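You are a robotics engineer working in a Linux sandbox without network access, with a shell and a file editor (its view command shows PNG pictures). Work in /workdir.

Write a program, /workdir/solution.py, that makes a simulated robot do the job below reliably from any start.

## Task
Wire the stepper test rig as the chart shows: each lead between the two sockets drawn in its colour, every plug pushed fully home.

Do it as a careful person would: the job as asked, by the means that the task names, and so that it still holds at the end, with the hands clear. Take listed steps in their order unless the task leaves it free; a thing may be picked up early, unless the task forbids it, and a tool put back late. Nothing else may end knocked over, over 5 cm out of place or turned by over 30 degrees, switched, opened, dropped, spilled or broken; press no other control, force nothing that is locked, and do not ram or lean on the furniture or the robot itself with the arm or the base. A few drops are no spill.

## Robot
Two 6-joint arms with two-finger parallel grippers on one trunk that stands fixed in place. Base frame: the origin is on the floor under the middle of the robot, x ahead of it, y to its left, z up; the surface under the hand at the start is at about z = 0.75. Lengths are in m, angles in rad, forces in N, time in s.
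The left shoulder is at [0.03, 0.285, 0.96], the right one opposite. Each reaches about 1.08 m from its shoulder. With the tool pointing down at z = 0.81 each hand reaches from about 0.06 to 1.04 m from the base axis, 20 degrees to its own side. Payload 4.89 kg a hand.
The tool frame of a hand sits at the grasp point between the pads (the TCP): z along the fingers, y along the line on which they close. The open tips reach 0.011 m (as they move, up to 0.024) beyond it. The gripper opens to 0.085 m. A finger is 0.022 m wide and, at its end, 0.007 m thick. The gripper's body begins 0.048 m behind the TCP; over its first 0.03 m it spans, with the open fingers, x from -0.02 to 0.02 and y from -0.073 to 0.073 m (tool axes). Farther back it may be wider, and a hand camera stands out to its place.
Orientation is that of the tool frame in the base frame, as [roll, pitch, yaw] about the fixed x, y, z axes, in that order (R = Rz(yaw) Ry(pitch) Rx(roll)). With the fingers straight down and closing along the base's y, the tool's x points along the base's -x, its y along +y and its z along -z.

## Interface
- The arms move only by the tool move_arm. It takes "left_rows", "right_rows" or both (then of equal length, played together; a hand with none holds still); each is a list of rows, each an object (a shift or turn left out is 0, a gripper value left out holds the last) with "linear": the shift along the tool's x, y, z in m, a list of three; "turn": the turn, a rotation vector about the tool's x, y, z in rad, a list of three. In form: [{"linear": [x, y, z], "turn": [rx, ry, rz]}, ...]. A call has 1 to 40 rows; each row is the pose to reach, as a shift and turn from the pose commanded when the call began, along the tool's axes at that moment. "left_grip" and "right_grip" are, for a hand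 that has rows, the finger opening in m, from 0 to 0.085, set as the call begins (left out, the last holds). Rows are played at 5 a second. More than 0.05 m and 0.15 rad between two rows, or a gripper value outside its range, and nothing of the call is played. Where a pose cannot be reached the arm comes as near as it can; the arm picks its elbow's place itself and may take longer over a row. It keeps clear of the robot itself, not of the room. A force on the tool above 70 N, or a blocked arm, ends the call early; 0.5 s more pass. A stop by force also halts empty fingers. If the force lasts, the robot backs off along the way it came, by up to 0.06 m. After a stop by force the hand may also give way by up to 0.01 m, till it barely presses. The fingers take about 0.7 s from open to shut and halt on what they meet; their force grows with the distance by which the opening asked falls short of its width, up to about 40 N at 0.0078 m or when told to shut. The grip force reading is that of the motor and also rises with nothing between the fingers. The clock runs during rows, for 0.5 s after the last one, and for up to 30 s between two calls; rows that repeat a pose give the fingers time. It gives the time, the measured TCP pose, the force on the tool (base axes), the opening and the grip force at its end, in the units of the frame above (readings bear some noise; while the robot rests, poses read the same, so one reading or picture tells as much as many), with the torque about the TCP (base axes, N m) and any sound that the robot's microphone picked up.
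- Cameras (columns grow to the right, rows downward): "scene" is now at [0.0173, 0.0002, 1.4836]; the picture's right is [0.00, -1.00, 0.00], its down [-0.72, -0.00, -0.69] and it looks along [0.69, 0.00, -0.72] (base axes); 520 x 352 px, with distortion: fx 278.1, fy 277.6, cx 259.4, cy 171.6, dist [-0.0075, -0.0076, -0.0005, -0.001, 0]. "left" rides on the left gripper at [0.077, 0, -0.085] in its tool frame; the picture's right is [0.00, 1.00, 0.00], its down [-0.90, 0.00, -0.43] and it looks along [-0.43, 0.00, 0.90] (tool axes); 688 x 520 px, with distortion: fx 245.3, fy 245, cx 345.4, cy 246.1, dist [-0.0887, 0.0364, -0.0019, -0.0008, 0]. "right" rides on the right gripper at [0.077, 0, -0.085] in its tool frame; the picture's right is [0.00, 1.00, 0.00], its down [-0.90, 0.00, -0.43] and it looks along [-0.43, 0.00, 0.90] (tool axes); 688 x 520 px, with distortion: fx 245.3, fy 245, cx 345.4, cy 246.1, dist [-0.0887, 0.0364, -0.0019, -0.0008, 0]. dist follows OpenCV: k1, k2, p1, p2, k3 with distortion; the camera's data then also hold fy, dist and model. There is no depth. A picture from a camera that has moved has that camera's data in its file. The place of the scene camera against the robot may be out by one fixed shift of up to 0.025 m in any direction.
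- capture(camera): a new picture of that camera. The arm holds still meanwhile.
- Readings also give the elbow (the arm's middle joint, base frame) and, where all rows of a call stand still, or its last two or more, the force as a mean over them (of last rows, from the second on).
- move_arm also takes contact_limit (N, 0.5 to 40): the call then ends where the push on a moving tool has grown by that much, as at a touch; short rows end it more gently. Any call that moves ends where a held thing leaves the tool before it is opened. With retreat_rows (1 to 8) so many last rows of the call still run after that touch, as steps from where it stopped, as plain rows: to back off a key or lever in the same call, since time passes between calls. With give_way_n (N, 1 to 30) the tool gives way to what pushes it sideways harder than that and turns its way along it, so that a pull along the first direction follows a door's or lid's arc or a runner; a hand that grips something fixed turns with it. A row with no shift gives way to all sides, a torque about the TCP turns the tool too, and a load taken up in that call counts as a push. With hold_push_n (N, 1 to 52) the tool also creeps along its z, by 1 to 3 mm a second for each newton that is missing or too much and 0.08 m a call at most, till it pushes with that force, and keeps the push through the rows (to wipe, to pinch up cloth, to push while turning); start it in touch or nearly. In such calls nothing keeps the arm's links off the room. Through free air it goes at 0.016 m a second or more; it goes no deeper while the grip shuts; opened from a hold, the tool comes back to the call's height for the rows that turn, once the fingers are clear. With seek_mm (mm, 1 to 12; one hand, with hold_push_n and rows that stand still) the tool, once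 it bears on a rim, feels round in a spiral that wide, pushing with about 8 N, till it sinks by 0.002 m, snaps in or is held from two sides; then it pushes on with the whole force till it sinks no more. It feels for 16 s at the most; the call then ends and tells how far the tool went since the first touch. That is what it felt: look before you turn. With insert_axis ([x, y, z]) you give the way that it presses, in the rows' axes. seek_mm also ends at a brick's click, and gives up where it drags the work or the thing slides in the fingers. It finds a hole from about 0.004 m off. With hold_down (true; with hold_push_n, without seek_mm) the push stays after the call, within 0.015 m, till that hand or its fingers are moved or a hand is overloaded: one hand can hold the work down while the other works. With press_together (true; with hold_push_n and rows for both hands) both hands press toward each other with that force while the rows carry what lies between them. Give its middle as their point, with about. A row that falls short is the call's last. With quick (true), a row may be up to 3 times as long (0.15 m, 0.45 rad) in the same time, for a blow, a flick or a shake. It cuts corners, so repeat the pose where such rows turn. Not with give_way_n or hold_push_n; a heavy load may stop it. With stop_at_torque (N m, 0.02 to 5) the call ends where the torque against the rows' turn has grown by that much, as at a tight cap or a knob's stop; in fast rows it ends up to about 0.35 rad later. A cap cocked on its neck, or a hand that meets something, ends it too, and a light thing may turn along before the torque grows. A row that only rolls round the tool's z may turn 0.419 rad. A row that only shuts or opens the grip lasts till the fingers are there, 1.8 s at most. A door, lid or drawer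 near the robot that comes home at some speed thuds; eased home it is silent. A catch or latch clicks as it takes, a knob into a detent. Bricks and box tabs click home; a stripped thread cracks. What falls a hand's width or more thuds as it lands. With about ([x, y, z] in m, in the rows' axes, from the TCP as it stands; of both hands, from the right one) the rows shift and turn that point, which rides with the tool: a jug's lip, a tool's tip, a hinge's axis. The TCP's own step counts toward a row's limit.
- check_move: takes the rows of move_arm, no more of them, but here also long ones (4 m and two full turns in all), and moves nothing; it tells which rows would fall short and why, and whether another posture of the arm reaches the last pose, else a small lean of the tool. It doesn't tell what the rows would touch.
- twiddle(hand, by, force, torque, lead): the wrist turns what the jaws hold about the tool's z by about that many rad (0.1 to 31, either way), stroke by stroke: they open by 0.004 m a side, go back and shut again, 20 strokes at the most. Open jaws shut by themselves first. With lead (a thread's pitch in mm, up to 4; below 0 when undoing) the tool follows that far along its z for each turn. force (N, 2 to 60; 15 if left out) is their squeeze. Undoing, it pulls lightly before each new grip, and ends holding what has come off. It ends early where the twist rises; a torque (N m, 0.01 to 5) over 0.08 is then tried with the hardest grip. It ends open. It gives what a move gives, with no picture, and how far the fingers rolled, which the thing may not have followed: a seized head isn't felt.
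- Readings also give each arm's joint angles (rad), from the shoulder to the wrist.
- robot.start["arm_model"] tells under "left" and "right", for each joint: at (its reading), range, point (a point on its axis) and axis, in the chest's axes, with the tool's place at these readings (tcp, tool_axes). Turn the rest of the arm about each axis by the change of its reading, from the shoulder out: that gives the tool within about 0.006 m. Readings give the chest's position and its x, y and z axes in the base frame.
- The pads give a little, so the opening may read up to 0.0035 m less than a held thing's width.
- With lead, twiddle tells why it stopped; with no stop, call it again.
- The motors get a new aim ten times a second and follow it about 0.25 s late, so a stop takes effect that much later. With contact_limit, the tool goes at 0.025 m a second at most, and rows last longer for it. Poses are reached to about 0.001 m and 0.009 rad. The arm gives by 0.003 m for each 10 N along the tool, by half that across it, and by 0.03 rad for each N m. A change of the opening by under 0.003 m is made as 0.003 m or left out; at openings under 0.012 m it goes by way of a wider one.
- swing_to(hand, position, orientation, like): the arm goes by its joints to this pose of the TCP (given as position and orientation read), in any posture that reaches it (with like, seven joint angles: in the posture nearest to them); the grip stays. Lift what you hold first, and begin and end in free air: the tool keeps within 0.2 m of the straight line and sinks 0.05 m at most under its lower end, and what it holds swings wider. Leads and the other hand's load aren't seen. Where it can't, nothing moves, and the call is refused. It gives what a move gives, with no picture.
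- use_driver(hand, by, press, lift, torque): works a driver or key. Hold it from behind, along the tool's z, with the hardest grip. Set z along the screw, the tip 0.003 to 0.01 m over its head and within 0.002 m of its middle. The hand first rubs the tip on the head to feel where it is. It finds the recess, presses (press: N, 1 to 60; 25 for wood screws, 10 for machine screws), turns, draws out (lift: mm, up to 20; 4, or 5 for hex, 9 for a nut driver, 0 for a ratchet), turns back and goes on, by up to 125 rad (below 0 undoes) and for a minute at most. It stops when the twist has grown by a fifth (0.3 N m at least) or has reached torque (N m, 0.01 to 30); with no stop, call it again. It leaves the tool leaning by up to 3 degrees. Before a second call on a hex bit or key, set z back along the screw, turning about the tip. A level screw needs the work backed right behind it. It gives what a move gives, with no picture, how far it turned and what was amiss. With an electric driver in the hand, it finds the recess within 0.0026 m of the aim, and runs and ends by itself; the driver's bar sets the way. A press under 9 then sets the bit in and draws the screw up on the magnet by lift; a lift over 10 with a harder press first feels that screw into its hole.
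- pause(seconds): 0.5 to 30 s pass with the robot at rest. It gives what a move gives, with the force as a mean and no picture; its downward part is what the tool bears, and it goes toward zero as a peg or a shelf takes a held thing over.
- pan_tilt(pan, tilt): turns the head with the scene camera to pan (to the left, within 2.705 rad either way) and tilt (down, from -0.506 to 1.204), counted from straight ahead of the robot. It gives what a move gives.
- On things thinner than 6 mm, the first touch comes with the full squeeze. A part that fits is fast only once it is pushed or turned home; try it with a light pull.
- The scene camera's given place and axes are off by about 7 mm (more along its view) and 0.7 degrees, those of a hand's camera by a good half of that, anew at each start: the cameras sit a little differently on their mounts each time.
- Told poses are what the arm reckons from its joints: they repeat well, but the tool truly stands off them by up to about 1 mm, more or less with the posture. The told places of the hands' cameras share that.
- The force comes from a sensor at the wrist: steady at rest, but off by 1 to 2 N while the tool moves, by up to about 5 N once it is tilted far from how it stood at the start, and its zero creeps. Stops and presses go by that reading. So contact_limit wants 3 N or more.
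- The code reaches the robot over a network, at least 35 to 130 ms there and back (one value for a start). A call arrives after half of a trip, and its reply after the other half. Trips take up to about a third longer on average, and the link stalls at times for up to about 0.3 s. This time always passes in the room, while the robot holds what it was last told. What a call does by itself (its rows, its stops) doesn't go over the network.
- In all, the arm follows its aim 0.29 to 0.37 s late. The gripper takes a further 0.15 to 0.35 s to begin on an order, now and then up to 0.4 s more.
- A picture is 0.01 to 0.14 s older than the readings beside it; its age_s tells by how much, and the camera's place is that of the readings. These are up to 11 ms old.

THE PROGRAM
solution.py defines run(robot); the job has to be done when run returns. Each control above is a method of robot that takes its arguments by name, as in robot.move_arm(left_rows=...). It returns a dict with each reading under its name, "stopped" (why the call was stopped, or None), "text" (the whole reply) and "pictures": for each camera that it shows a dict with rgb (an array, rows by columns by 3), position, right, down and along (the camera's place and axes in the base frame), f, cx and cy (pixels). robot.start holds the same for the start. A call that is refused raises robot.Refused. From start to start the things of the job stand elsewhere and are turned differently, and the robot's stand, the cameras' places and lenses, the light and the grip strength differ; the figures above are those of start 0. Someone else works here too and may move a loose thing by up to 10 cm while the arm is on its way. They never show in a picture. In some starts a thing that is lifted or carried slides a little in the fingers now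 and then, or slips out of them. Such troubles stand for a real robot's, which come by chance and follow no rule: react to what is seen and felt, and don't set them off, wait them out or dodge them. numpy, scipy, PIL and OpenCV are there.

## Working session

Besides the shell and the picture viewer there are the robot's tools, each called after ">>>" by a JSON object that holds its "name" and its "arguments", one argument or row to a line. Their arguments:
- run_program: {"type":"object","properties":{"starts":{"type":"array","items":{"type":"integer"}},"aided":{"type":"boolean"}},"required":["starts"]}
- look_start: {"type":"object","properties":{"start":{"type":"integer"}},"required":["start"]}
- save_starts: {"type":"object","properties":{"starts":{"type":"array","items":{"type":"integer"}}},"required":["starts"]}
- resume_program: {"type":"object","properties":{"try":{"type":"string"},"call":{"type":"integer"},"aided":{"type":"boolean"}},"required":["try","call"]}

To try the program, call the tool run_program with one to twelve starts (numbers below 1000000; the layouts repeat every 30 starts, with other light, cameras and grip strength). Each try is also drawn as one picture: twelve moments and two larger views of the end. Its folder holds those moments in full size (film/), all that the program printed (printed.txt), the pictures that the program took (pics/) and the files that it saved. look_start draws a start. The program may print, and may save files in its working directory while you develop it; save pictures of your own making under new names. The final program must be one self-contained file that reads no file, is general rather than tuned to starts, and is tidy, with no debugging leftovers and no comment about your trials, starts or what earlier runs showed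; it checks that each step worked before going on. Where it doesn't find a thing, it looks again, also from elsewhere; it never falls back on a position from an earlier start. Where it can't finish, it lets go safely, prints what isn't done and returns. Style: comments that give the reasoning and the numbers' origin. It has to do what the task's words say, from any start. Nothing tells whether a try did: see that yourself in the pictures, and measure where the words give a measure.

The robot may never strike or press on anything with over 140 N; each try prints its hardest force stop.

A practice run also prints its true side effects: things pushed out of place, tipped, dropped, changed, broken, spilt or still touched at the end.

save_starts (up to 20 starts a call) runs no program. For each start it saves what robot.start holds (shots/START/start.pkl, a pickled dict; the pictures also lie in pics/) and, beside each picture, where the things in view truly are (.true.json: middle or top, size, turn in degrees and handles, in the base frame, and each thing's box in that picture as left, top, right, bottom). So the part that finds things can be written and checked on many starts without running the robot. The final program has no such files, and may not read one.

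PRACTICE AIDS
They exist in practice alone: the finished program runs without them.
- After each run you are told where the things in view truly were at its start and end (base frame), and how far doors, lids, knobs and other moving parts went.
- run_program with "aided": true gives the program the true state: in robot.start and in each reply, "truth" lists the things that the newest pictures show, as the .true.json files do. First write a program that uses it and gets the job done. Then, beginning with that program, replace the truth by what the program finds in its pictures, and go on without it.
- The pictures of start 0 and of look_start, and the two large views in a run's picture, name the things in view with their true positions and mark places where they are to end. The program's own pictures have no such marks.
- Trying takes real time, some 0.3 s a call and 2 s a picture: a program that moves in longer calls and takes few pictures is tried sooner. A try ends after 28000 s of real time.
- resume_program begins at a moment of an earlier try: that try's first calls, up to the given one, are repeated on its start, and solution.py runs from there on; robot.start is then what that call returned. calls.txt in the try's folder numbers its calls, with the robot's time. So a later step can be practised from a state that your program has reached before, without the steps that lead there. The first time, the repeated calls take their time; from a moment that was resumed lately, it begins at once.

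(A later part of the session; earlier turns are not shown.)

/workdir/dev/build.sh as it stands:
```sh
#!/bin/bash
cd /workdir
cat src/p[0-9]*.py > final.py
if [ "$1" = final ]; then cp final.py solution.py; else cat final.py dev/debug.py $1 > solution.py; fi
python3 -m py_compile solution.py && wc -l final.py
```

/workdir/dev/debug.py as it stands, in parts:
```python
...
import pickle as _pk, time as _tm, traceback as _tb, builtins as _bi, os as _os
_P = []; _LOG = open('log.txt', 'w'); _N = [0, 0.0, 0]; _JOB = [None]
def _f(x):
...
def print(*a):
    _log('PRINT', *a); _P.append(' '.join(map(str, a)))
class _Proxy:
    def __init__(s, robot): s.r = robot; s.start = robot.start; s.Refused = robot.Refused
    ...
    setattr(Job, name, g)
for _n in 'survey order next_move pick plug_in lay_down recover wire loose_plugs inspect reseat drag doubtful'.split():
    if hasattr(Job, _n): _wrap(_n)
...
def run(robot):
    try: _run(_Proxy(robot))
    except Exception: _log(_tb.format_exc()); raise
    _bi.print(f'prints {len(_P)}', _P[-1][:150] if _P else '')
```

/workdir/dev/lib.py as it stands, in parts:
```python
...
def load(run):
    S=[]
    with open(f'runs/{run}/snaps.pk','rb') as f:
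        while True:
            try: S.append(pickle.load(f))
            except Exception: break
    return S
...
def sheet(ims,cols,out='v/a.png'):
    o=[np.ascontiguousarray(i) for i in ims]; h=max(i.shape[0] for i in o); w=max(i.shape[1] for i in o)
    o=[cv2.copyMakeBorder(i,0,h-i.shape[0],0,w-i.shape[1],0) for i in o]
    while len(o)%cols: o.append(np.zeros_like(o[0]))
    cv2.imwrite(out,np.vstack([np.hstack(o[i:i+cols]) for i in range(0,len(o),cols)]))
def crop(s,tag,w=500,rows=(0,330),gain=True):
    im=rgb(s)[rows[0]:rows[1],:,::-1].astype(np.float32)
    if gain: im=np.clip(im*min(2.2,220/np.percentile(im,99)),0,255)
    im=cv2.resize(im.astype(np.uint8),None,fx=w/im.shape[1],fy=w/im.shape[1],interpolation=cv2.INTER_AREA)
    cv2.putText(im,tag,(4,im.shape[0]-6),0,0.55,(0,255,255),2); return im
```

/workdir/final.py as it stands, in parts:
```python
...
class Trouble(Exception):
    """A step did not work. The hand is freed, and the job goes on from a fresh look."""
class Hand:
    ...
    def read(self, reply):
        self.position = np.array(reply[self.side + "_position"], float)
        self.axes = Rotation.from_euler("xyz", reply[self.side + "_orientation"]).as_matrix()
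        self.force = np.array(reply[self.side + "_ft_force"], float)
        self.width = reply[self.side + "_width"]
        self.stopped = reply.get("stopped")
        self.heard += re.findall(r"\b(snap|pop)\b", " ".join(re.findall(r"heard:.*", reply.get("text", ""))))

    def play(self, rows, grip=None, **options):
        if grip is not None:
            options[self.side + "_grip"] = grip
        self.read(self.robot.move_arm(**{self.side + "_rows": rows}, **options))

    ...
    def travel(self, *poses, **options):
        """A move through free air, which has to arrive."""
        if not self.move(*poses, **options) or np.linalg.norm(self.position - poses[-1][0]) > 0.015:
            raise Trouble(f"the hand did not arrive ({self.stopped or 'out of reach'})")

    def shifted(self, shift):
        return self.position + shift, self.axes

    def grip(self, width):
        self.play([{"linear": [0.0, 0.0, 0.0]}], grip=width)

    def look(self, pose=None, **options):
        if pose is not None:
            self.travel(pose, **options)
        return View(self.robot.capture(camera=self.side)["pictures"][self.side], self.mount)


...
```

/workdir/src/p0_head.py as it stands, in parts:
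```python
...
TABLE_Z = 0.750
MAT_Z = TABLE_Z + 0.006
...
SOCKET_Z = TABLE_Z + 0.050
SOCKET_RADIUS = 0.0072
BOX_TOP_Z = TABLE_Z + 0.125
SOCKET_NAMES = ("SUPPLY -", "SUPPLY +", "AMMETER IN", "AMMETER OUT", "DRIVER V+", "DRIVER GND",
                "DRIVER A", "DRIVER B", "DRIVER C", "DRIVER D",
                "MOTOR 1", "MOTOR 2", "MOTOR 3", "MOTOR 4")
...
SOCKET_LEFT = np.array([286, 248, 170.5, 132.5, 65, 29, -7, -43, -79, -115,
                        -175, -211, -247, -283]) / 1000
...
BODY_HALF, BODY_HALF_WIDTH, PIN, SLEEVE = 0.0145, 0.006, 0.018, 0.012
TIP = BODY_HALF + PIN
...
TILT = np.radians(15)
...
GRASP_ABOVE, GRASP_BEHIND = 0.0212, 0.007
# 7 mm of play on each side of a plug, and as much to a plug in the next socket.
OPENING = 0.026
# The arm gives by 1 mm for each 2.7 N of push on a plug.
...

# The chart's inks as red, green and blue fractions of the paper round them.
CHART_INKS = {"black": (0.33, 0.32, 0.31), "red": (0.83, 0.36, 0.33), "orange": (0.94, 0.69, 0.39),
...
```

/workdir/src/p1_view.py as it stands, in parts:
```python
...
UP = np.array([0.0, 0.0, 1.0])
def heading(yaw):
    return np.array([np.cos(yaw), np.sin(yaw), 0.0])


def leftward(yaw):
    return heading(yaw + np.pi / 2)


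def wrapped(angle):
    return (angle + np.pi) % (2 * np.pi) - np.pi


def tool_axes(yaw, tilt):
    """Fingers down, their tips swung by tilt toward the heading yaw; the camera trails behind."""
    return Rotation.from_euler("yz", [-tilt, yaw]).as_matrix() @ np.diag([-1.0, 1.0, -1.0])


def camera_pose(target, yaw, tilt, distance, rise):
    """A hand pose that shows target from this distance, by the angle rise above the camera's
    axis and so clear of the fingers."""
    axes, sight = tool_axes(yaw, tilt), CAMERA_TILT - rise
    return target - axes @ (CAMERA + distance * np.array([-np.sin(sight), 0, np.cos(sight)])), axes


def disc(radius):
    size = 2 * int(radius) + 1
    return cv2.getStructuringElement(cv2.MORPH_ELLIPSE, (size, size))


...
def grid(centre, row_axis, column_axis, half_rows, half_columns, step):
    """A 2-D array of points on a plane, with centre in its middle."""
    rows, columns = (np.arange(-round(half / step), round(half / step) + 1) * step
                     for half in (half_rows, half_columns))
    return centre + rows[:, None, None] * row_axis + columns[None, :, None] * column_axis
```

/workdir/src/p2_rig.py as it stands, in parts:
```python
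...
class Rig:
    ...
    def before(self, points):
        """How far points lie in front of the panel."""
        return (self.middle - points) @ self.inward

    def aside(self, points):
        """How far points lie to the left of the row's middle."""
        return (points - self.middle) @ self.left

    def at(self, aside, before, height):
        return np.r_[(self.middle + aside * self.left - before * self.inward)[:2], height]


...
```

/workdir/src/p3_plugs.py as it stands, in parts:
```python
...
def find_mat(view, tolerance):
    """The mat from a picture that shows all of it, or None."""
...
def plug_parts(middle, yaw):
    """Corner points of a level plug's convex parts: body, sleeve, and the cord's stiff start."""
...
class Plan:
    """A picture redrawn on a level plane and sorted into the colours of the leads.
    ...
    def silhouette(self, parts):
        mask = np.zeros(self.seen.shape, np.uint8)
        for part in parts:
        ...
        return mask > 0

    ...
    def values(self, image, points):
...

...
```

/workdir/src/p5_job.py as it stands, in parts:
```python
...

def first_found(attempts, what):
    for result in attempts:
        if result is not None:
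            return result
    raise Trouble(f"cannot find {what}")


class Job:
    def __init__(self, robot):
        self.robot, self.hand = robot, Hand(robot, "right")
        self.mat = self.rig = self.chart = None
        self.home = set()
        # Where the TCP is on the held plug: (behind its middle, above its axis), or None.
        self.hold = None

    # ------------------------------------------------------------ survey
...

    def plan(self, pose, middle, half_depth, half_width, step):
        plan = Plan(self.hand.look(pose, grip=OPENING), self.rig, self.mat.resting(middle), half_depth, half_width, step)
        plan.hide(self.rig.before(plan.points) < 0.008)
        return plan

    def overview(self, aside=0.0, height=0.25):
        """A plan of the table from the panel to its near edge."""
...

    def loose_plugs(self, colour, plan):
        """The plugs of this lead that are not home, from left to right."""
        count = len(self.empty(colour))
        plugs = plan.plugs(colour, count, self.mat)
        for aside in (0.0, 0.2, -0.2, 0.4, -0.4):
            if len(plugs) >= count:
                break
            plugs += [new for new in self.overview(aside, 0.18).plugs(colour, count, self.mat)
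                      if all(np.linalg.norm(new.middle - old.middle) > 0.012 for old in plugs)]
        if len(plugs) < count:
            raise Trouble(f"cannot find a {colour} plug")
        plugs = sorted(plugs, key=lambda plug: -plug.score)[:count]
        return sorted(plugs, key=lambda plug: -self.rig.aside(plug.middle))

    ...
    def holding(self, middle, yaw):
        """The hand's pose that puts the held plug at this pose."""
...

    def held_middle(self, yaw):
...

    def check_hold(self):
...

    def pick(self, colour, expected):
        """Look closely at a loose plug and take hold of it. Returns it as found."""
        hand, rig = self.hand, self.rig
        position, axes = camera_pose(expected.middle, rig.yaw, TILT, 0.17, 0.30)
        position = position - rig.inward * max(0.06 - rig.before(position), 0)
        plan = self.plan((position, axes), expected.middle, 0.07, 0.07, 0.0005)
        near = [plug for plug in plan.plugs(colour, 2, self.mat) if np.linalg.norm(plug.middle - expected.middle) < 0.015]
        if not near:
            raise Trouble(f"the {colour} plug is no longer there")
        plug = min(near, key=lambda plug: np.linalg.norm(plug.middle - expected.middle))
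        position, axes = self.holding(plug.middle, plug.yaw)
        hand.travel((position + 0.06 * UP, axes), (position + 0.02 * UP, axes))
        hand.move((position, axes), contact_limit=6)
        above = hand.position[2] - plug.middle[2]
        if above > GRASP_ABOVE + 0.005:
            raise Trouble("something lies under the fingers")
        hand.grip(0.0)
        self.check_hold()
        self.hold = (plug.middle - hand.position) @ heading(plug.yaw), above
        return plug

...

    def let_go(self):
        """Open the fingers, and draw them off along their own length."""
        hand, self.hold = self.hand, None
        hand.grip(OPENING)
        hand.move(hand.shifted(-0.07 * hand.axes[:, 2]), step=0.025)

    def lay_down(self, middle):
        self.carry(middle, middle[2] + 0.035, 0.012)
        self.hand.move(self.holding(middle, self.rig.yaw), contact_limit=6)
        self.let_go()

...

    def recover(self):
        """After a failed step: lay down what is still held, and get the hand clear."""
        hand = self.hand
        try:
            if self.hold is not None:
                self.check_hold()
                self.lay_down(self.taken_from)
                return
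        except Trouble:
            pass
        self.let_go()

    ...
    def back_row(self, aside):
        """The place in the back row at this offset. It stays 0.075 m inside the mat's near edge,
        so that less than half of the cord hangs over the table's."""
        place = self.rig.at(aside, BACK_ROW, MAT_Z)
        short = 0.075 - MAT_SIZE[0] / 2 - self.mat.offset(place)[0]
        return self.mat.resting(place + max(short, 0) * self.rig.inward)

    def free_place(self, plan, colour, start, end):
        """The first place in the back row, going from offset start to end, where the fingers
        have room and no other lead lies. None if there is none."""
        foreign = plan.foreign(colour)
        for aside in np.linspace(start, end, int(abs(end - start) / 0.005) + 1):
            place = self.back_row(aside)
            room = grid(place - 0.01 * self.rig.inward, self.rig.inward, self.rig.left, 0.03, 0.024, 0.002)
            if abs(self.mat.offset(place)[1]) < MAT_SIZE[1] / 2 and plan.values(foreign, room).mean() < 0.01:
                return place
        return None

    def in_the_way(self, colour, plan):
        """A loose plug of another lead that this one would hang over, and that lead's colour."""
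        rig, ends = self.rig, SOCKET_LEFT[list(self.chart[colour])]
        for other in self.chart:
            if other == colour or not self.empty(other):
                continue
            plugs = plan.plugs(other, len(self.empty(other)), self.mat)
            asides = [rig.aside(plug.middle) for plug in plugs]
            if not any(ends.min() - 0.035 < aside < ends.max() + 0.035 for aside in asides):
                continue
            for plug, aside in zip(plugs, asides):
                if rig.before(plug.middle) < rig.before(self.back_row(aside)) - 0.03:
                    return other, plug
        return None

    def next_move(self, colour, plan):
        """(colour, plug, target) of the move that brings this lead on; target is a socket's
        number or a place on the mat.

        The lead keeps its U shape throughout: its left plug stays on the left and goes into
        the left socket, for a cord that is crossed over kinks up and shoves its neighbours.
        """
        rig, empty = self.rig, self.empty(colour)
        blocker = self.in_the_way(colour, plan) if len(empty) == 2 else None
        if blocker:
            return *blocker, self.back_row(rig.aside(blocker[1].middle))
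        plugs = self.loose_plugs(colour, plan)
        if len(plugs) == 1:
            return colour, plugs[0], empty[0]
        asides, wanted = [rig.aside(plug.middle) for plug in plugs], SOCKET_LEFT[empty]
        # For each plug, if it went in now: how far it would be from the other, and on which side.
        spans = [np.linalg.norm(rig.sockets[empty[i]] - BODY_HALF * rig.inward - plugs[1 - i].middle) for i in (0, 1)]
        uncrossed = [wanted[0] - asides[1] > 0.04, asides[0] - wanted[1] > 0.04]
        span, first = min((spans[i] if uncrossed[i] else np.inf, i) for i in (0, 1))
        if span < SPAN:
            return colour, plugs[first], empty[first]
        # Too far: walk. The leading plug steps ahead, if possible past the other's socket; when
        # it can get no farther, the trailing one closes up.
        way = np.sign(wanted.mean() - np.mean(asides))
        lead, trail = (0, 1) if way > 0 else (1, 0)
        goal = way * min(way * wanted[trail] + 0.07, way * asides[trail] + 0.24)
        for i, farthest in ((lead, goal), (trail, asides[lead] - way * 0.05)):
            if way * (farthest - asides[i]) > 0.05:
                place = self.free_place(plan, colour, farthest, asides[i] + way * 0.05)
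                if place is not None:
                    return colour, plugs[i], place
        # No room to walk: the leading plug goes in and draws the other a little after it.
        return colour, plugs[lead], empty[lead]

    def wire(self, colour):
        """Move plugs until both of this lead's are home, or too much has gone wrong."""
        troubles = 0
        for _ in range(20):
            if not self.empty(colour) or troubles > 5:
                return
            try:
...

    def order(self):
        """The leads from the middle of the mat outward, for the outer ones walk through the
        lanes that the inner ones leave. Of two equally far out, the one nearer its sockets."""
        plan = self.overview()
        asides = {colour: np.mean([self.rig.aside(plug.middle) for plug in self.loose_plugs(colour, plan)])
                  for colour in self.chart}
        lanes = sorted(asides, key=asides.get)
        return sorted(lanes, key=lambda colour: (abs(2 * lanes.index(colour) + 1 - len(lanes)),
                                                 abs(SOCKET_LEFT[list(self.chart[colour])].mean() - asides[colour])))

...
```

View /workdir/v/a.png

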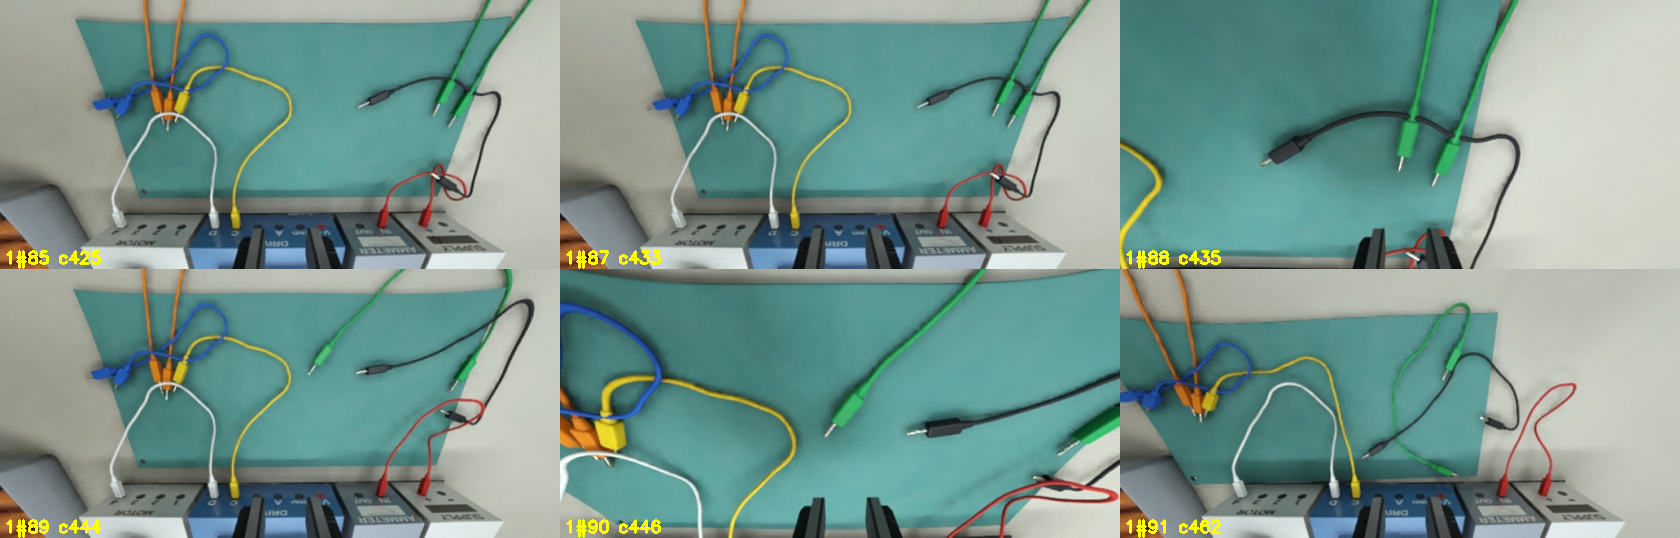

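```bash
cd /workdir && grep -E "next_move|PRINT|heard: [^s]" runs/008_start1/log.txt | awk '{n=substr($1,2)+0; if(n>240&&n<425)print}' | sed 's/ z762//g; s/Plug//g; s/,Plan//; s/ t[0-9]* / /; s/next_move//' | cut -c1-100; python3 - <<'EOF'
exec(open('dev/lib.py').read())
S=load('008_start1'); idx=[i for i,s in enumerate(S) if s['p'][2]>1 and 250<s['call']<425]
print([(i,S[i]['call']) for i in idx])
sheet([crop(S[i],f"#{i} c{S[i]['call']}",450,(0,300)) for i in idx][:16],4)
EOF
```

```text
c246  (yellow) -> (yellow,([u-148 d198],-31deg,0.76),11)
c250 PRINT yellow lead: something lies under the fingers
c254  (yellow) -> (yellow,([u-148 d197],-31deg,0.76),11)
c258 PRINT yellow lead: something lies under the fingers
c262  (yellow) -> (yellow,([u-150 d197],-30deg,0.76),11)
c266 PRINT yellow lead: something lies under the fingers
c270  (yellow) -> (yellow,([u-148 d197],-30deg,0.77),11)
c274 PRINT yellow lead: something lies under the fingers
c278  (black) -> (black,([u198 d200],7deg,0.75),0)
c290 PRINT black lead: the plug did not snap into SUPPLY -
c296  (black) -> (black,([u198 d203],147deg,0.52),0)
c298 PRINT black lead: the black plug is no longer there
c302  (black) -> (black,([u-413 d54 z756],-166deg,0.63),5)
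c304 PRINT black lead: the black plug is no longer there
c308  (black) -> (black,([u188 d190],-51deg,0.56),0)
c310 PRINT black lead: the black plug is no longer there
c314  (black) -> (black,([u-415 d49 z756],-176deg,0.55),5)
c316 PRINT black lead: the black plug is no longer there
c320  (black) -> (black,([u188 d190],-51deg,0.59),0)
c326 PRINT black lead: the plug is not in the fingers
c330  (orange) -> (black,([u307 d59 z756],54deg,0.70),[u307 d213 z756])
c332 PRINT orange lead: the black plug is no longer there
c336  (orange) -> (black,([u306 d59 z756],54deg,0.71),[u306 d213 z756])
c338 PRINT orange lead: the black plug is no longer there
c342  (orange) -> (black,([u307 d60 z756],54deg,0.71),[u307 d213 z756])
c344 PRINT orange lead: the black plug is no longer there
c348  (orange) -> (black,([u307 d59 z756],54deg,0.72),[u307 d213 z756])
c350 PRINT orange lead: the black plug is no longer there
c354  (orange) -> (black,([u305 d60 z756],54deg,0.74),[u305 d213 z756])
c356 PRINT orange lead: the black plug is no longer there
c360  (orange) -> (black,([u306 d60 z756],-122deg,0.70),[u306 d213 z756])
c362 PRINT orange lead: the black plug is no longer there
c366  (blue) -> (blue,([u-219 d210],13deg,0.90),6)
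c378 PRINT blue lead: the plug did not snap into DRIVER A
c384  (blue) -> (blue,([u-235 d199],-48deg,0.79),6)
c395 PRINT blue lead: the plug did not snap into DRIVER A
c401  (blue) -> (blue,([u-241 d192],-44deg,0.79),6)
c405 PRINT blue lead: something lies under the fingers
c409  (blue) -> (blue,([u-240 d191],-44deg,0.79),6)
c413 PRINT blue lead: something lies under the fingers
c417  (blue) -> (blue,([u-240 d192],-44deg,0.78),6)
c421 PRINT blue lead: something lies under the fingers
[(45, 254), (47, 262), (49, 270), (51, 278), (53, 296), (55, 302), (57, 308), (59, 314), (61, 320), (63, 330), (65, 336), (67, 342), (69, 348), (71, 354), (73, 360), (75, 366), (77, 384), (79, 401), (81, 409), (83, 417)]
```

View /workdir/v/a.png

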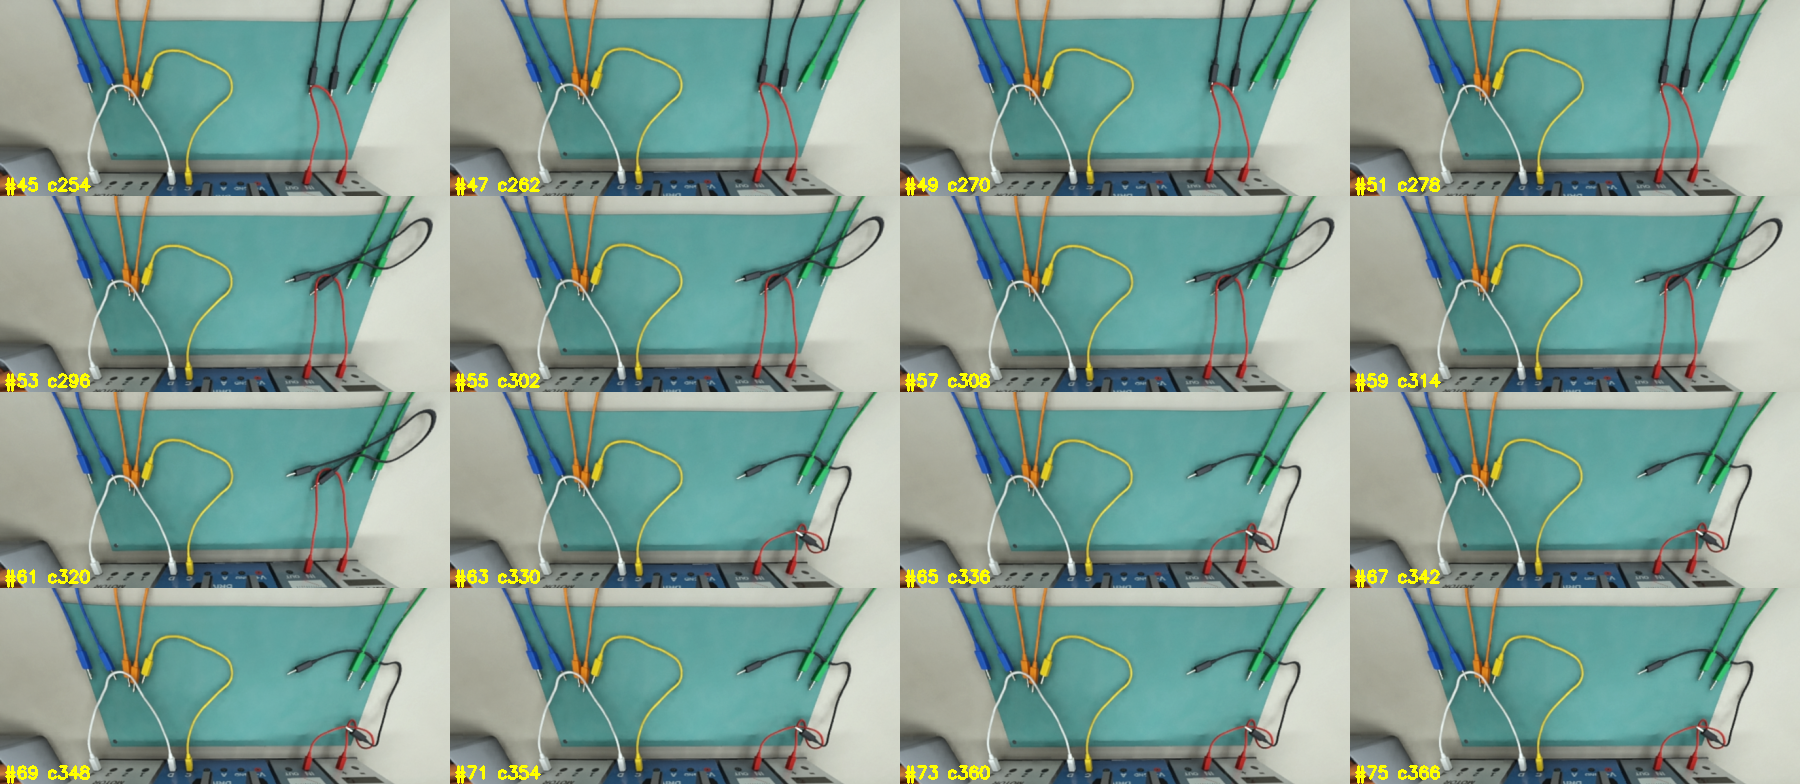

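```bash
cd /workdir && python3 - <<'EOF'
s=open('src/p5_job.py').read()
def rep(a,b,new):
    global s
    i=s.index(a); j=s.index(b,i); s=s[:i]+new+s[j:]
rep('    def plan(self, pose','    def loose_plugs','''    def overview(self, aside=0.0, height=0.27):
        """A plan of the table from the panel to its near edge."""
        rig = self.rig
        view = self.hand.look((rig.at(aside, 0.135, MAT_Z + height), tool_axes(rig.yaw, 0)), grip=OPENING)
        self.mat = find_mat(view, 0.012) or self.mat
        return Plan(view, rig, self.mat, rig.at(aside, 0.19, MAT_Z), 0.19, 0.40, 0.001)

''')
s=s.replace("plan.plugs(colour, count, self.mat)","plan.plugs(colour, count)").replace(".plugs(colour, count, self.mat)",".plugs(colour, count)").replace("len(self.empty(other)), self.mat)","len(self.empty(other)))")
s=s.replace("for aside in (0.0, 0.2, -0.2, 0.4, -0.4):","for aside in (0.0, 0.2, -0.2):")
rep('    def pick(self','    def let_go','''    def clears_rig(self, position, axes):
        """Whether the hand at this pose keeps 5 mm from the rig's boxes."""
        points = position + HAND_OUTLINE @ axes.T
        return not np.any((self.rig.before(points) < 0.005) & (points[:, 2] < BOX_TOP_Z + 0.005)
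                          & (abs(self.rig.aside(points)) < RIG_HALF_LENGTH + 0.005))

    def pick(self, colour, expected):
        """Look closely at a loose plug and take hold of it. Returns it as found."""
        hand, rig = self.hand, self.rig
        position, axes = camera_pose(expected.middle, rig.yaw, TILT, 0.17, 0.30)
        view = hand.look((position - rig.inward * max(0.06 - rig.before(position), 0), axes))
        plan = Plan(view, rig, self.mat, expected.middle, 0.07, 0.07, 0.0005)
        near = [plug for plug in plan.plugs(colour, 2) if np.linalg.norm(plug.middle - expected.middle) < 0.015]
        if not near:
            raise Trouble(f"the {colour} plug is no longer there")
        plug = min(near, key=lambda plug: np.linalg.norm(plug.middle - expected.middle))
        position, axes = self.holding(plug.middle, plug.yaw)
        if not self.clears_rig(position, axes):
            raise Trouble("the plug lies too near the rig")
        clutter = plan.clutter(plug)
        opening = next((opening for opening in (OPENING, NARROW_OPENING)
                        if plan.finger_room(clutter, plug.middle, plug.yaw, BODY_HALF_WIDTH, opening)), None)
        if opening is None:
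            raise Trouble("there is no room for the fingers")
        hand.travel((position + 0.06 * UP, axes), (position + 0.02 * UP, axes), grip=opening)
        hand.move((position, axes), contact_limit=6)
        above = hand.position[2] - plug.middle[2]
        if above > GRASP_ABOVE + 0.003:
            raise Trouble("something lies under the fingers")
        hand.grip(0.0)
        self.check_hold()
        self.hold = (plug.middle - hand.position) @ heading(plug.yaw), above
        return plug

    def carry(self, middle, lowest, partner=None):
        """Bring the held plug over to middle, turning it to face the rig and keeping it at the
        height lowest or more. Round a loose partner it swings in an arc like a skipping rope's,
        which lifts the cord over the neighbouring plugs instead of ploughing through them."""
        hand = self.hand
        yaw = np.arctan2(-hand.axes[1, 0], -hand.axes[0, 0])
        start, poses = self.held_middle(yaw), []
        for part in np.linspace(0, 1, 6):
            point = start + part * (middle - start)
            point[2] = lowest
            if partner is not None:
                point[2] = max(lowest, partner[2] + np.sqrt(max(ARC ** 2 - np.sum((point - partner)[:2] ** 2), 0)))
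            poses.append(self.holding(point, yaw + part * wrapped(self.rig.yaw - yaw)))
        hand.travel(*poses, self.holding(middle, self.rig.yaw), step=0.03)
        self.check_hold()

''')
rep('    def lay_down(self','    def recover','''    def lay_down(self, middle, partner=None):
        self.carry(middle + 0.012 * UP, middle[2] + 0.03, partner)
        self.hand.move(self.holding(middle, self.rig.yaw), contact_limit=6)
        self.let_go()

    def mouth(self, socket):
        """Where a plug's middle is when its pin is about to enter this socket."""
        rig = self.rig
        return rig.at(SOCKET_LEFT[socket] + np.median(self.felt[-5:] or [0.0]), TIP, SOCKET_Z)

    def depth(self):
        """How far the held plug's pin has gone past the sockets' mouths."""
        return TIP - self.rig.before(self.held_middle(self.rig.yaw))

    def push(self, depth, limit):
        """Push the held plug toward this depth until the force has grown by limit, then take the
        load off the arm, or the fingers would spring against the panel when they open."""
        hand, inward = self.hand, self.rig.inward
        hand.move(hand.shifted((depth - self.depth()) * inward), step=0.004, contact_limit=limit)
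        load = (self.unloaded - hand.force) @ inward
        if load > 3:
            hand.move(hand.shifted(-load / STIFFNESS * inward))

    def regrip(self, socket):
        """A plug that has scraped over the rim sits askew in the fingers, and jams. Let go of it,
        so that the socket straightens it, and take it again with the hand right in line."""
        hand, rig = self.hand, self.rig
        hand.grip(NARROW_OPENING)
        hand.move(hand.shifted((SOCKET_Z + GRASP_ABOVE - hand.position[2]) * UP))
        hand.grip(0.0)
        self.check_hold()
        self.hold = self.hold[0], hand.position[2] - SOCKET_Z
        hand.move(hand.shifted((hand.force - self.unloaded) @ rig.left / (2 * STIFFNESS) * rig.left))

    def plug_in(self, socket, partner=None):
        hand, rig = self.hand, self.rig
        # The plug passes over those already home, and comes down 10 mm short of the panel.
        self.carry(self.mouth(socket) - 0.010 * rig.inward, SOCKET_Z + 0.035, partner)
        hand.travel(self.holding(self.mouth(socket) - 0.006 * rig.inward, rig.yaw))
        self.unloaded = hand.force
        hand.heard.clear()
        # In line, the pin slides in with 4 to 8 N; more than that means it has met the rim.
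        self.push(0.011, 9)
        if self.depth() < 0.007:
            hand.play([{"linear": [0.0, 0.0, 0.0]}] * 2, hold_push_n=11, seek_mm=5,
                      insert_axis=(rig.inward @ hand.axes).tolist())
            if self.depth() > 0.007:
                self.regrip(socket)
        # It snaps home at about 14 N. From about 22 N on the whole rig begins to slide.
        for limit in (19, 21, 25):
            if "snap" in hand.heard or self.depth() < 0.007:
                break
            if limit > 19:
                self.regrip(socket)
            self.push(PIN + 0.008, limit)
        if "snap" not in hand.heard:
            hand.move(hand.shifted(-(self.depth() + 0.010) * rig.inward), step=0.01)
            raise Trouble(f"the plug did not snap into {SOCKET_NAMES[socket]}")
        self.home.add(socket)
        self.felt.append(rig.aside(hand.position) - SOCKET_LEFT[socket])
        self.let_go()

''')
s=s.replace('''        self.home = set()
''','''        self.home = set()
        # How far to the left of their measured places the sockets turned out to be.
        self.felt = []
''')
s=s.replace('''It stays 0.075 m inside the mat's near edge,
        so that less than half of the cord hangs over the table's."""''','''It stays 0.035 m inside the mat's near edge,
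        so that the plugs outweigh the loop of cord that hangs over the table's."""''').replace("short = 0.075 -","short = 0.035 -")
s=s.replace("self.rig.inward, self.rig.left, 0.03, 0.024, 0.002)","self.rig.inward, self.rig.left, 0.025, room, 0.002)").replace("room = grid(place - 0.01","area = grid(place - 0.005").replace("plan.values(foreign, room)","plan.values(foreign, area)")
s=s.replace('''        for aside in np.linspace(start, end, int(abs(end - start) / 0.005) + 1):''','''        for room, aside in product((0.06, 0.03), np.linspace(start, end, int(abs(end - start) / 0.005) + 1)):''')
rep('    def next_move','    def order','''    def next_move(self, colour, plan):
        """The move that brings this lead on.

        The lead keeps its U shape throughout: its left plug stays on the left and goes into
        the left socket, for a cord that is crossed over kinks up and shoves its neighbours.
        """
        rig, empty = self.rig, self.empty(colour)
        blocker = self.in_the_way(colour, plan) if len(empty) == 2 else None
        if blocker:
            return Move(*blocker, self.back_row(rig.aside(blocker[1].middle)), None)
        plugs = self.loose_plugs(colour, plan)
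        if len(plugs) == 1:
            return Move(colour, plugs[0], empty[0], None)
        asides, wanted = [rig.aside(plug.middle) for plug in plugs], SOCKET_LEFT[empty]
        # For each plug, if it went in now: how far it would be from the other, and on which side.
        spans = [np.linalg.norm(rig.sockets[empty[i]] - BODY_HALF * rig.inward - plugs[1 - i].middle) for i in (0, 1)]
        uncrossed = [wanted[0] - asides[1] > 0.04, asides[0] - wanted[1] > 0.04]
        span, first = min((spans[i] if uncrossed[i] else np.inf, i) for i in (0, 1))
        if span < SPAN:
            return Move(colour, plugs[first], empty[first], plugs[1 - first].middle)
        # Too far: walk. The leading plug steps ahead, if possible past the other's socket; when
        # it can get no farther, the trailing one closes up.
        way = np.sign(wanted.mean() - np.mean(asides))
        lead, trail = (0, 1) if way > 0 else (1, 0)
        goal = way * min(way * wanted[trail] + 0.07, way * asides[trail] + STRIDE)
        for i, farthest in ((lead, goal), (trail, asides[lead] - way * 0.07)):
            if way * (farthest - asides[i]) > 0.05:
                place = self.free_place(plan, colour, farthest, asides[i] + way * 0.05)
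                if place is not None:
                    return Move(colour, plugs[i], place, None)
        # No room to walk: the leading plug goes in and draws the other a little after it.
        return Move(colour, plugs[lead], empty[lead], plugs[trail].middle)

    def wire(self, colour):
        """Move plugs until both of this lead's are home, or too much has gone wrong."""
        troubles = 0
        for _ in range(20):
            if not self.empty(colour) or troubles > 5:
                return
            try:
                move = self.next_move(colour, self.overview())
                self.taken_from = self.pick(move.colour, move.plug).middle
                if isinstance(move.target, int):
                    self.plug_in(move.target, move.partner)
                else:
                    self.lay_down(move.target, move.partner)
            except Trouble as trouble:
                print(f"{colour} lead: {trouble}")
                troubles += 1
                self.recover()

''')
s=s.replace('''def first_found''','''# target is a socket's number or a place on the mat; partner is the lead's other plug, if the
# cord has to be swung round it.
Move = namedtuple("Move", "colour plug target partner")


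def first_found''',1)
open('src/p5_job.py','w').write(s)

s=open('src/p3_plugs.py').read()
s=s.rstrip()+'''

    def clutter(self, plug):
        """Where any lead shows, apart from this plug itself."""
        own = cv2.dilate(self.silhouette(plug_parts(plug.middle, plug.yaw)).astype(np.uint8), disc(0.003 / self.step))
        return (sum(self.share.values()) > 0.6) & (own == 0)

    def finger_room(self, clutter, middle, yaw, half_width, opening):
        """Whether both fingers can come down beside something of this half width, and close."""
        inner, outer = half_width + 0.002, opening / 2 + 0.009
        zones = [grid(middle + side * (inner + outer) / 2 * leftward(yaw), heading(yaw), leftward(yaw),
                      0.013, (outer - inner) / 2, 0.001) for side in (-1, 1)]
        return max(self.values(clutter, zone).mean() for zone in zones) < 0.05


'''
open('src/p3_plugs.py','w').write(s)

s=open('src/p0_head.py').read()
i=s.index('OPENING = 0.026'); j=s.index("# The chart's inks")
s=s[:i]+'''OPENING, NARROW_OPENING = 0.026, 0.019
# Corners of the fingers, knuckles, gripper body and camera, in the tool frame.
HAND_OUTLINE = np.array([(x, side * y, z) for side in (-1, 1) for xs, y, z in (
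    ((-0.012, 0.012), 0.022, 0.024), ((-0.015, 0.015), 0.040, -0.015), ((-0.020, 0.020), 0.073, -0.048),
    ((-0.040, 0.040), 0.073, -0.080), ((0.050, 0.105), 0.030, -0.060)) for x in xs])
# The arm gives by 1 mm for each 2.7 N of push on a plug.
STIFFNESS = 2700.0
# A plugged lead hangs out to 0.22 m from the panel, so waiting plugs are laid down behind that.
BACK_ROW = 0.255
# The cord is 0.36 m long. With its bends, plugs SPAN apart do not yet drag one another, and
# at STRIDE they hardly turn one another. A plug swung round at ARC lifts the cord off the mat.
SPAN, STRIDE, ARC = 0.325, 0.22, 0.20

'''+s[j:]
s=s.replace("BOX_TOP_Z = TABLE_Z + 0.125","BOX_TOP_Z = TABLE_Z + 0.125\nRIG_HALF_LENGTH = 0.33")
open('src/p0_head.py','w').write(s)

s=open('dev/debug.py').read()
s=s.replace("_P.append(' '.join(map(str, a)))","_P.append(' '.join(map(str, a)))\n    if len(_P) >= MAXP: raise _Abort()").replace("_P = []; ","class _Abort(BaseException): pass\nMAXP = 4; _P = []; ")
s=s.replace("    except Exception: _log","    except _Abort: _JOB[0].recover(); _JOB[0].overview()\n    except Exception: _log")
s=s.replace("_bi.print(f'prints {len(_P)}',","_bi.print(f'home {len(_JOB[0].home)} prints {len(_P)}',")
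open('dev/debug.py','w').write(s)
EOF
dev/build.sh
```

```text
930 final.py
```

>>> {"name": "run_program", "arguments": {
  "starts": [0,1,3,4,5,6],
  "aided": true
}}

```text
start 0: the program ran to its end; ended at 610 s after 377 calls; force stops 0; side effects: none; picture: runs/009_start0/film.png
truly, at the start (base frame, m): test lead middle [0.567, 0.053, 0.759]; banana plug middle [0.69, 0.072, 0.762], turned -91.0 degrees; banana plug middle [0.689, 0.03, 0.762], turned -91.0 degrees; test lead middle [0.565, -0.115, 0.759]; banana plug middle [0.687, -0.096, 0.762], turned -91.0 degrees; banana plug middle [0.686, -0.138, 0.762], turned -91.0 degrees; test lead middle [0.562, -0.283, 0.759]; banana plug middle [0.684, -0.264, 0.762], turned -91.0 degrees; banana plug middle [0.684, -0.306, 0.762], turned -91.0 degrees; test lead middle [0.56, -0.367, 0.759]; banana plug middle [0.683, -0.348, 0.762], turned -91.0 degrees; banana plug middle [0.682, -0.39, 0.762], turned -91.0 degrees; test lead middle [0.569, 0.137, 0.759]; banana plug middle [0.691, 0.156, 0.762], turned -91.0 degrees; banana plug middle [0.691, 0.114, 0.762], turned -91.0 degrees; test lead middle [0.566, -0.031, 0.759]
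truly, at the end (base frame, m): test lead middle [0.688, 0.049, 0.785]; banana plug middle [0.786, 0.178, 0.8], turned -89.0 degrees; banana plug middle [0.788, -0.077, 0.8], turned -90.0 degrees; test lead middle [0.668, 0.104, 0.778]; banana plug middle [0.786, 0.14, 0.8], turned -89.0 degrees; banana plug middle [0.787, 0.063, 0.8], turned -90.0 degrees; test lead middle [0.668, -0.005, 0.78]; banana plug middle [0.787, 0.025, 0.8], turned -90.0 degrees; banana plug middle [0.788, -0.041, 0.8], turned -90.0 degrees; test lead middle [0.676, -0.198, 0.78]; banana plug middle [0.788, -0.114, 0.8], turned -89.0 degrees; banana plug middle [0.79, -0.281, 0.8], turned -90.0 degrees; test lead middle [0.68, -0.252, 0.784]; banana plug middle [0.789, -0.149, 0.8], turned -90.0 degrees; banana plug middle [0.791, -0.354, 0.8], turned -90.0 degrees; test lead middle [0.674, -0.253, 0.779]
home 14 prints 1 home: 14

start 1: the program ran to its end; ended at 236 s after 151 calls; force stops 0; side effects: none; picture: runs/009_start1/film.png
truly, at the start (base frame, m): test lead middle [0.427, 0.048, 0.759]; banana plug middle [0.549, 0.069, 0.762], turned -90.0 degrees; banana plug middle [0.549, 0.027, 0.762], turned -90.0 degrees; test lead middle [0.427, -0.12, 0.759]; banana plug middle [0.55, -0.099, 0.762], turned -90.0 degrees; banana plug middle [0.55, -0.141, 0.762], turned -90.0 degrees; test lead middle [0.427, -0.288, 0.759]; banana plug middle [0.55, -0.267, 0.762], turned -90.0 degrees; banana plug middle [0.55, -0.309, 0.762], turned -90.0 degrees; test lead middle [0.427, -0.372, 0.759]; banana plug middle [0.549, -0.351, 0.762], turned -90.0 degrees; banana plug middle [0.55, -0.393, 0.762], turned -90.0 degrees; test lead middle [0.427,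 0.132, 0.759]; banana plug middle [0.549, 0.153, 0.762], turned -90.0 degrees; banana plug middle [0.549, 0.111, 0.762], turned -90.0 degrees; test lead middle [0.427, -0.036, 0.759]
truly, at the end (base frame, m): test lead middle [0.26, 0.05, 0.736]; banana plug middle [0.375, 0.067, 0.762], turned -91.0 degrees; banana plug middle [0.378, 0.013, 0.762], turned -101.0 degrees; test lead middle [0.494, 0.079, 0.78]; banana plug middle [0.613, 0.114, 0.8], turned -90.0 degrees; banana plug middle [0.613, 0.037, 0.8], turned -90.0 degrees; test lead middle [0.376, -0.342, 0.759]; banana plug middle [0.381, -0.234, 0.762], turned -52.0 degrees; banana plug middle [0.541, -0.316, 0.762], turned -83.0 degrees; test lead middle [0.427, -0.373, 0.759]; banana plug middle [0.549, -0.351, 0.762], turned -90.0 degrees; banana plug middle [0.55, -0.393, 0.762], turned -90.0 degrees; test lead middle [0.261, 0.138, 0.736]; banana plug middle [0.377, 0.146, 0.762], turned -91.0 degrees; banana plug middle [0.376, 0.094, 0.762], turned -109.0 degrees; test lead middle [0.427, -0.036, 0.759]
home 2 prints 4 white lead: the hand did not arrive (out of reach)

start 3: the program ran to its end; ended at 163 s after 107 calls; force stops 0; side effects: none; picture: runs/009_start3/film.png
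truly, at the start (base frame, m): test lead middle [0.527, -0.052, 0.759]; banana plug middle [0.65, -0.031, 0.762], turned -90.0 degrees; banana plug middle [0.65, -0.073, 0.762], turned -90.0 degrees; test lead middle [0.528, -0.22, 0.759]; banana plug middle [0.65, -0.199, 0.762], turned -90.0 degrees; banana plug middle [0.65, -0.241, 0.762], turned -90.0 degrees; test lead middle [0.528, -0.388, 0.759]; banana plug middle [0.65, -0.367, 0.762], turned -90.0 degrees; banana plug middle [0.65, -0.409, 0.762], turned -90.0 degrees; test lead middle [0.527, -0.472, 0.759]; banana plug middle [0.65, -0.451, 0.762], turned -90.0 degrees; banana plug middle [0.65, -0.493, 0.762], turned -90.0 degrees; test lead middle [0.527, 0.032, 0.759]; banana plug middle [0.649, 0.053, 0.762], turned -90.0 degrees; banana plug middle [0.649, 0.011, 0.762], turned -90.0 degrees; test lead middle [0.528, -0.136, 0.759]
truly, at the end (base frame, m): test lead middle [0.378, -0.013, 0.745]; banana plug middle [0.482, -0.047, 0.762], turned -127.0 degrees; banana plug middle [0.479, -0.099, 0.762], turned -121.0 degrees; test lead middle [0.581, -0.09, 0.77]; banana plug middle [0.702, 0.001, 0.8], turned -88.0 degrees; banana plug middle [0.656, -0.24, 0.762], turned -140.0 degrees; test lead middle [0.528, -0.388, 0.759]; banana plug middle [0.65, -0.367, 0.762], turned -90.0 degrees; banana plug middle [0.65, -0.409, 0.762], turned -90.0 degrees; test lead middle [0.527, -0.472, 0.759]; banana plug middle [0.65, -0.451, 0.762], turned -90.0 degrees; banana plug middle [0.65, -0.493, 0.762], turned -90.0 degrees; test lead middle [0.363, 0.058, 0.74]; banana plug middle [0.481, 0.038, 0.762], turned -116.0 degrees; banana plug middle [0.467, -0.007, 0.762], turned -111.0 degrees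; test lead middle [0.528, -0.136, 0.759]
home 1 prints 4 red lead: the plug lies too near the rig

start 4: the program ran to its end; ended at 334 s after 213 calls; force stops 0; side effects: none; picture: runs/009_start4/film.png
truly, at the start (base frame, m): test lead middle [0.477, -0.002, 0.759]; banana plug middle [0.599, 0.019, 0.762], turned -90.0 degrees; banana plug middle [0.6, -0.023, 0.762], turned -90.0 degrees; test lead middle [0.477, -0.17, 0.759]; banana plug middle [0.6, -0.149, 0.762], turned -90.0 degrees; banana plug middle [0.6, -0.191, 0.762], turned -90.0 degrees; test lead middle [0.478, -0.338, 0.759]; banana plug middle [0.6, -0.317, 0.762], turned -90.0 degrees; banana plug middle [0.6, -0.359, 0.762], turned -90.0 degrees; test lead middle [0.477, -0.422, 0.759]; banana plug middle [0.6, -0.401, 0.762], turned -90.0 degrees; banana plug middle [0.6, -0.443, 0.762], turned -90.0 degrees; test lead middle [0.477, 0.082, 0.759]; banana plug middle [0.599, 0.103, 0.762], turned -90.0 degrees; banana plug middle [0.599, 0.061, 0.762], turned -90.0 degrees; test lead middle [0.478, -0.086, 0.759]
truly, at the end (base frame, m): test lead middle [0.313, -0.017, 0.738]; banana plug middle [0.43, 0.022, 0.762], turned -79.0 degrees; banana plug middle [0.43, -0.03, 0.762], turned -85.0 degrees; test lead middle [0.546, 0.049, 0.779]; banana plug middle [0.663, 0.091, 0.8], turned -87.0 degrees; banana plug middle [0.667, 0.014, 0.8], turned -87.0 degrees; test lead middle [0.33, -0.347, 0.746]; banana plug middle [0.448, -0.322, 0.762], turned -87.0 degrees; banana plug middle [0.452, -0.368, 0.762], turned -91.0 degrees; test lead middle [0.335, -0.444, 0.748]; banana plug middle [0.454, -0.405, 0.762], turned -77.0 degrees; banana plug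 middle [0.455, -0.447, 0.762], turned -85.0 degrees; test lead middle [0.311, 0.081, 0.736]; banana plug middle [0.427, 0.092, 0.762], turned -88.0 degrees; banana plug middle [0.427, 0.043, 0.762], turned -105.0 degrees; test lead middle [0.574, -0.252, 0.77]
home 5 prints 4 yellow lead: the plug lies too near the rig

start 5: the program ran to its end; ended at 452 s after 268 calls; force stops 0; side effects: none; picture: runs/009_start5/film.png
truly, at the start (base frame, m): test lead middle [0.427, -0.052, 0.759]; banana plug middle [0.549, -0.031, 0.762], turned -90.0 degrees; banana plug middle [0.549, -0.073, 0.762], turned -90.0 degrees; test lead middle [0.427, -0.22, 0.759]; banana plug middle [0.55, -0.199, 0.762], turned -90.0 degrees; banana plug middle [0.55, -0.241, 0.762], turned -90.0 degrees; test lead middle [0.427, -0.388, 0.759]; banana plug middle [0.55, -0.367, 0.762], turned -90.0 degrees; banana plug middle [0.55, -0.409, 0.762], turned -90.0 degrees; test lead middle [0.427, -0.472, 0.759]; banana plug middle [0.549, -0.451, 0.762], turned -90.0 degrees; banana plug middle [0.55, -0.493, 0.762], turned -90.0 degrees; test lead middle [0.427, 0.032, 0.759]; banana plug middle [0.549, 0.053, 0.762], turned -90.0 degrees; banana plug middle [0.549, 0.011, 0.762], turned -90.0 degrees; test lead middle [0.427, -0.136, 0.759]
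truly, at the end (base frame, m): test lead middle [0.522, -0.049, 0.786]; banana plug middle [0.611, 0.088, 0.8], turned -86.0 degrees; banana plug middle [0.63, -0.168, 0.8], turned -86.0 degrees; test lead middle [0.498, 0.007, 0.778]; banana plug middle [0.614, 0.05, 0.8], turned -86.0 degrees; banana plug middle [0.62, -0.027, 0.8], turned -86.0 degrees; test lead middle [0.305, -0.335, 0.753]; banana plug middle [0.394, -0.208, 0.762], turned -65.0 degrees; banana plug middle [0.43, -0.433, 0.762], turned -104.0 degrees; test lead middle [0.298, -0.501, 0.751]; banana plug middle [0.416, -0.452, 0.762], turned -67.0 degrees; banana plug middle [0.416, -0.498, 0.762], turned -83.0 degrees; test lead middle [0.261, 0.019, 0.737]; banana plug middle [0.377, 0.039, 0.762], turned -88.0 degrees; banana plug middle [0.381, -0.009, 0.762], turned -93.0 degrees; test lead middle [0.527, -0.35, 0.78]
home 8 prints 4 orange lead: there is no room for the fingers

start 6: the program ran to its end; ended at 707 s after 443 calls; force stops 0; side effects: none; picture: runs/009_start6/film.png
truly, at the start (base frame, m): test lead middle [0.459, 0.001, 0.759]; banana plug middle [0.581, 0.024, 0.762], turned -89.0 degrees; banana plug middle [0.581, -0.018, 0.762], turned -89.0 degrees; test lead middle [0.461, -0.167, 0.759]; banana plug middle [0.583, -0.144, 0.762], turned -89.0 degrees; banana plug middle [0.583, -0.186, 0.762], turned -89.0 degrees; test lead middle [0.463, -0.335, 0.759]; banana plug middle [0.585, -0.312, 0.762], turned -89.0 degrees; banana plug middle [0.586, -0.354, 0.762], turned -89.0 degrees; test lead middle [0.464, -0.419, 0.759]; banana plug middle [0.586, -0.396, 0.762], turned -89.0 degrees; banana plug middle [0.587, -0.438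, 0.762], turned -89.0 degrees; test lead middle [0.457, 0.085, 0.759]; banana plug middle [0.58, 0.108, 0.762], turned -89.0 degrees; banana plug middle [0.58, 0.066, 0.762], turned -89.0 degrees; test lead middle [0.46, -0.083, 0.759]
truly, at the end (base frame, m): test lead middle [0.569, -0.04, 0.785]; banana plug middle [0.666, 0.09, 0.8], turned -89.0 degrees; banana plug middle [0.669, -0.166, 0.8], turned -90.0 degrees; test lead middle [0.548, 0.011, 0.778]; banana plug middle [0.666, 0.052, 0.8], turned -89.0 degrees; banana plug middle [0.667, -0.025, 0.8], turned -89.0 degrees; test lead middle [0.549, -0.096, 0.78]; banana plug middle [0.668, -0.063, 0.8], turned -89.0 degrees; banana plug middle [0.669, -0.13, 0.8], turned -89.0 degrees; test lead middle [0.558, -0.292, 0.78]; banana plug middle [0.67, -0.202, 0.8], turned -89.0 degrees; banana plug middle [0.672, -0.37, 0.8], turned -89.0 degrees; test lead middle [0.562, -0.342, 0.784]; banana plug middle [0.67, -0.238, 0.8], turned -89.0 degrees; banana plug middle [0.673, -0.442, 0.8], turned -89.0 degrees; test lead middle [0.556, -0.34, 0.778]
home 14 prints 1 home: 14
```

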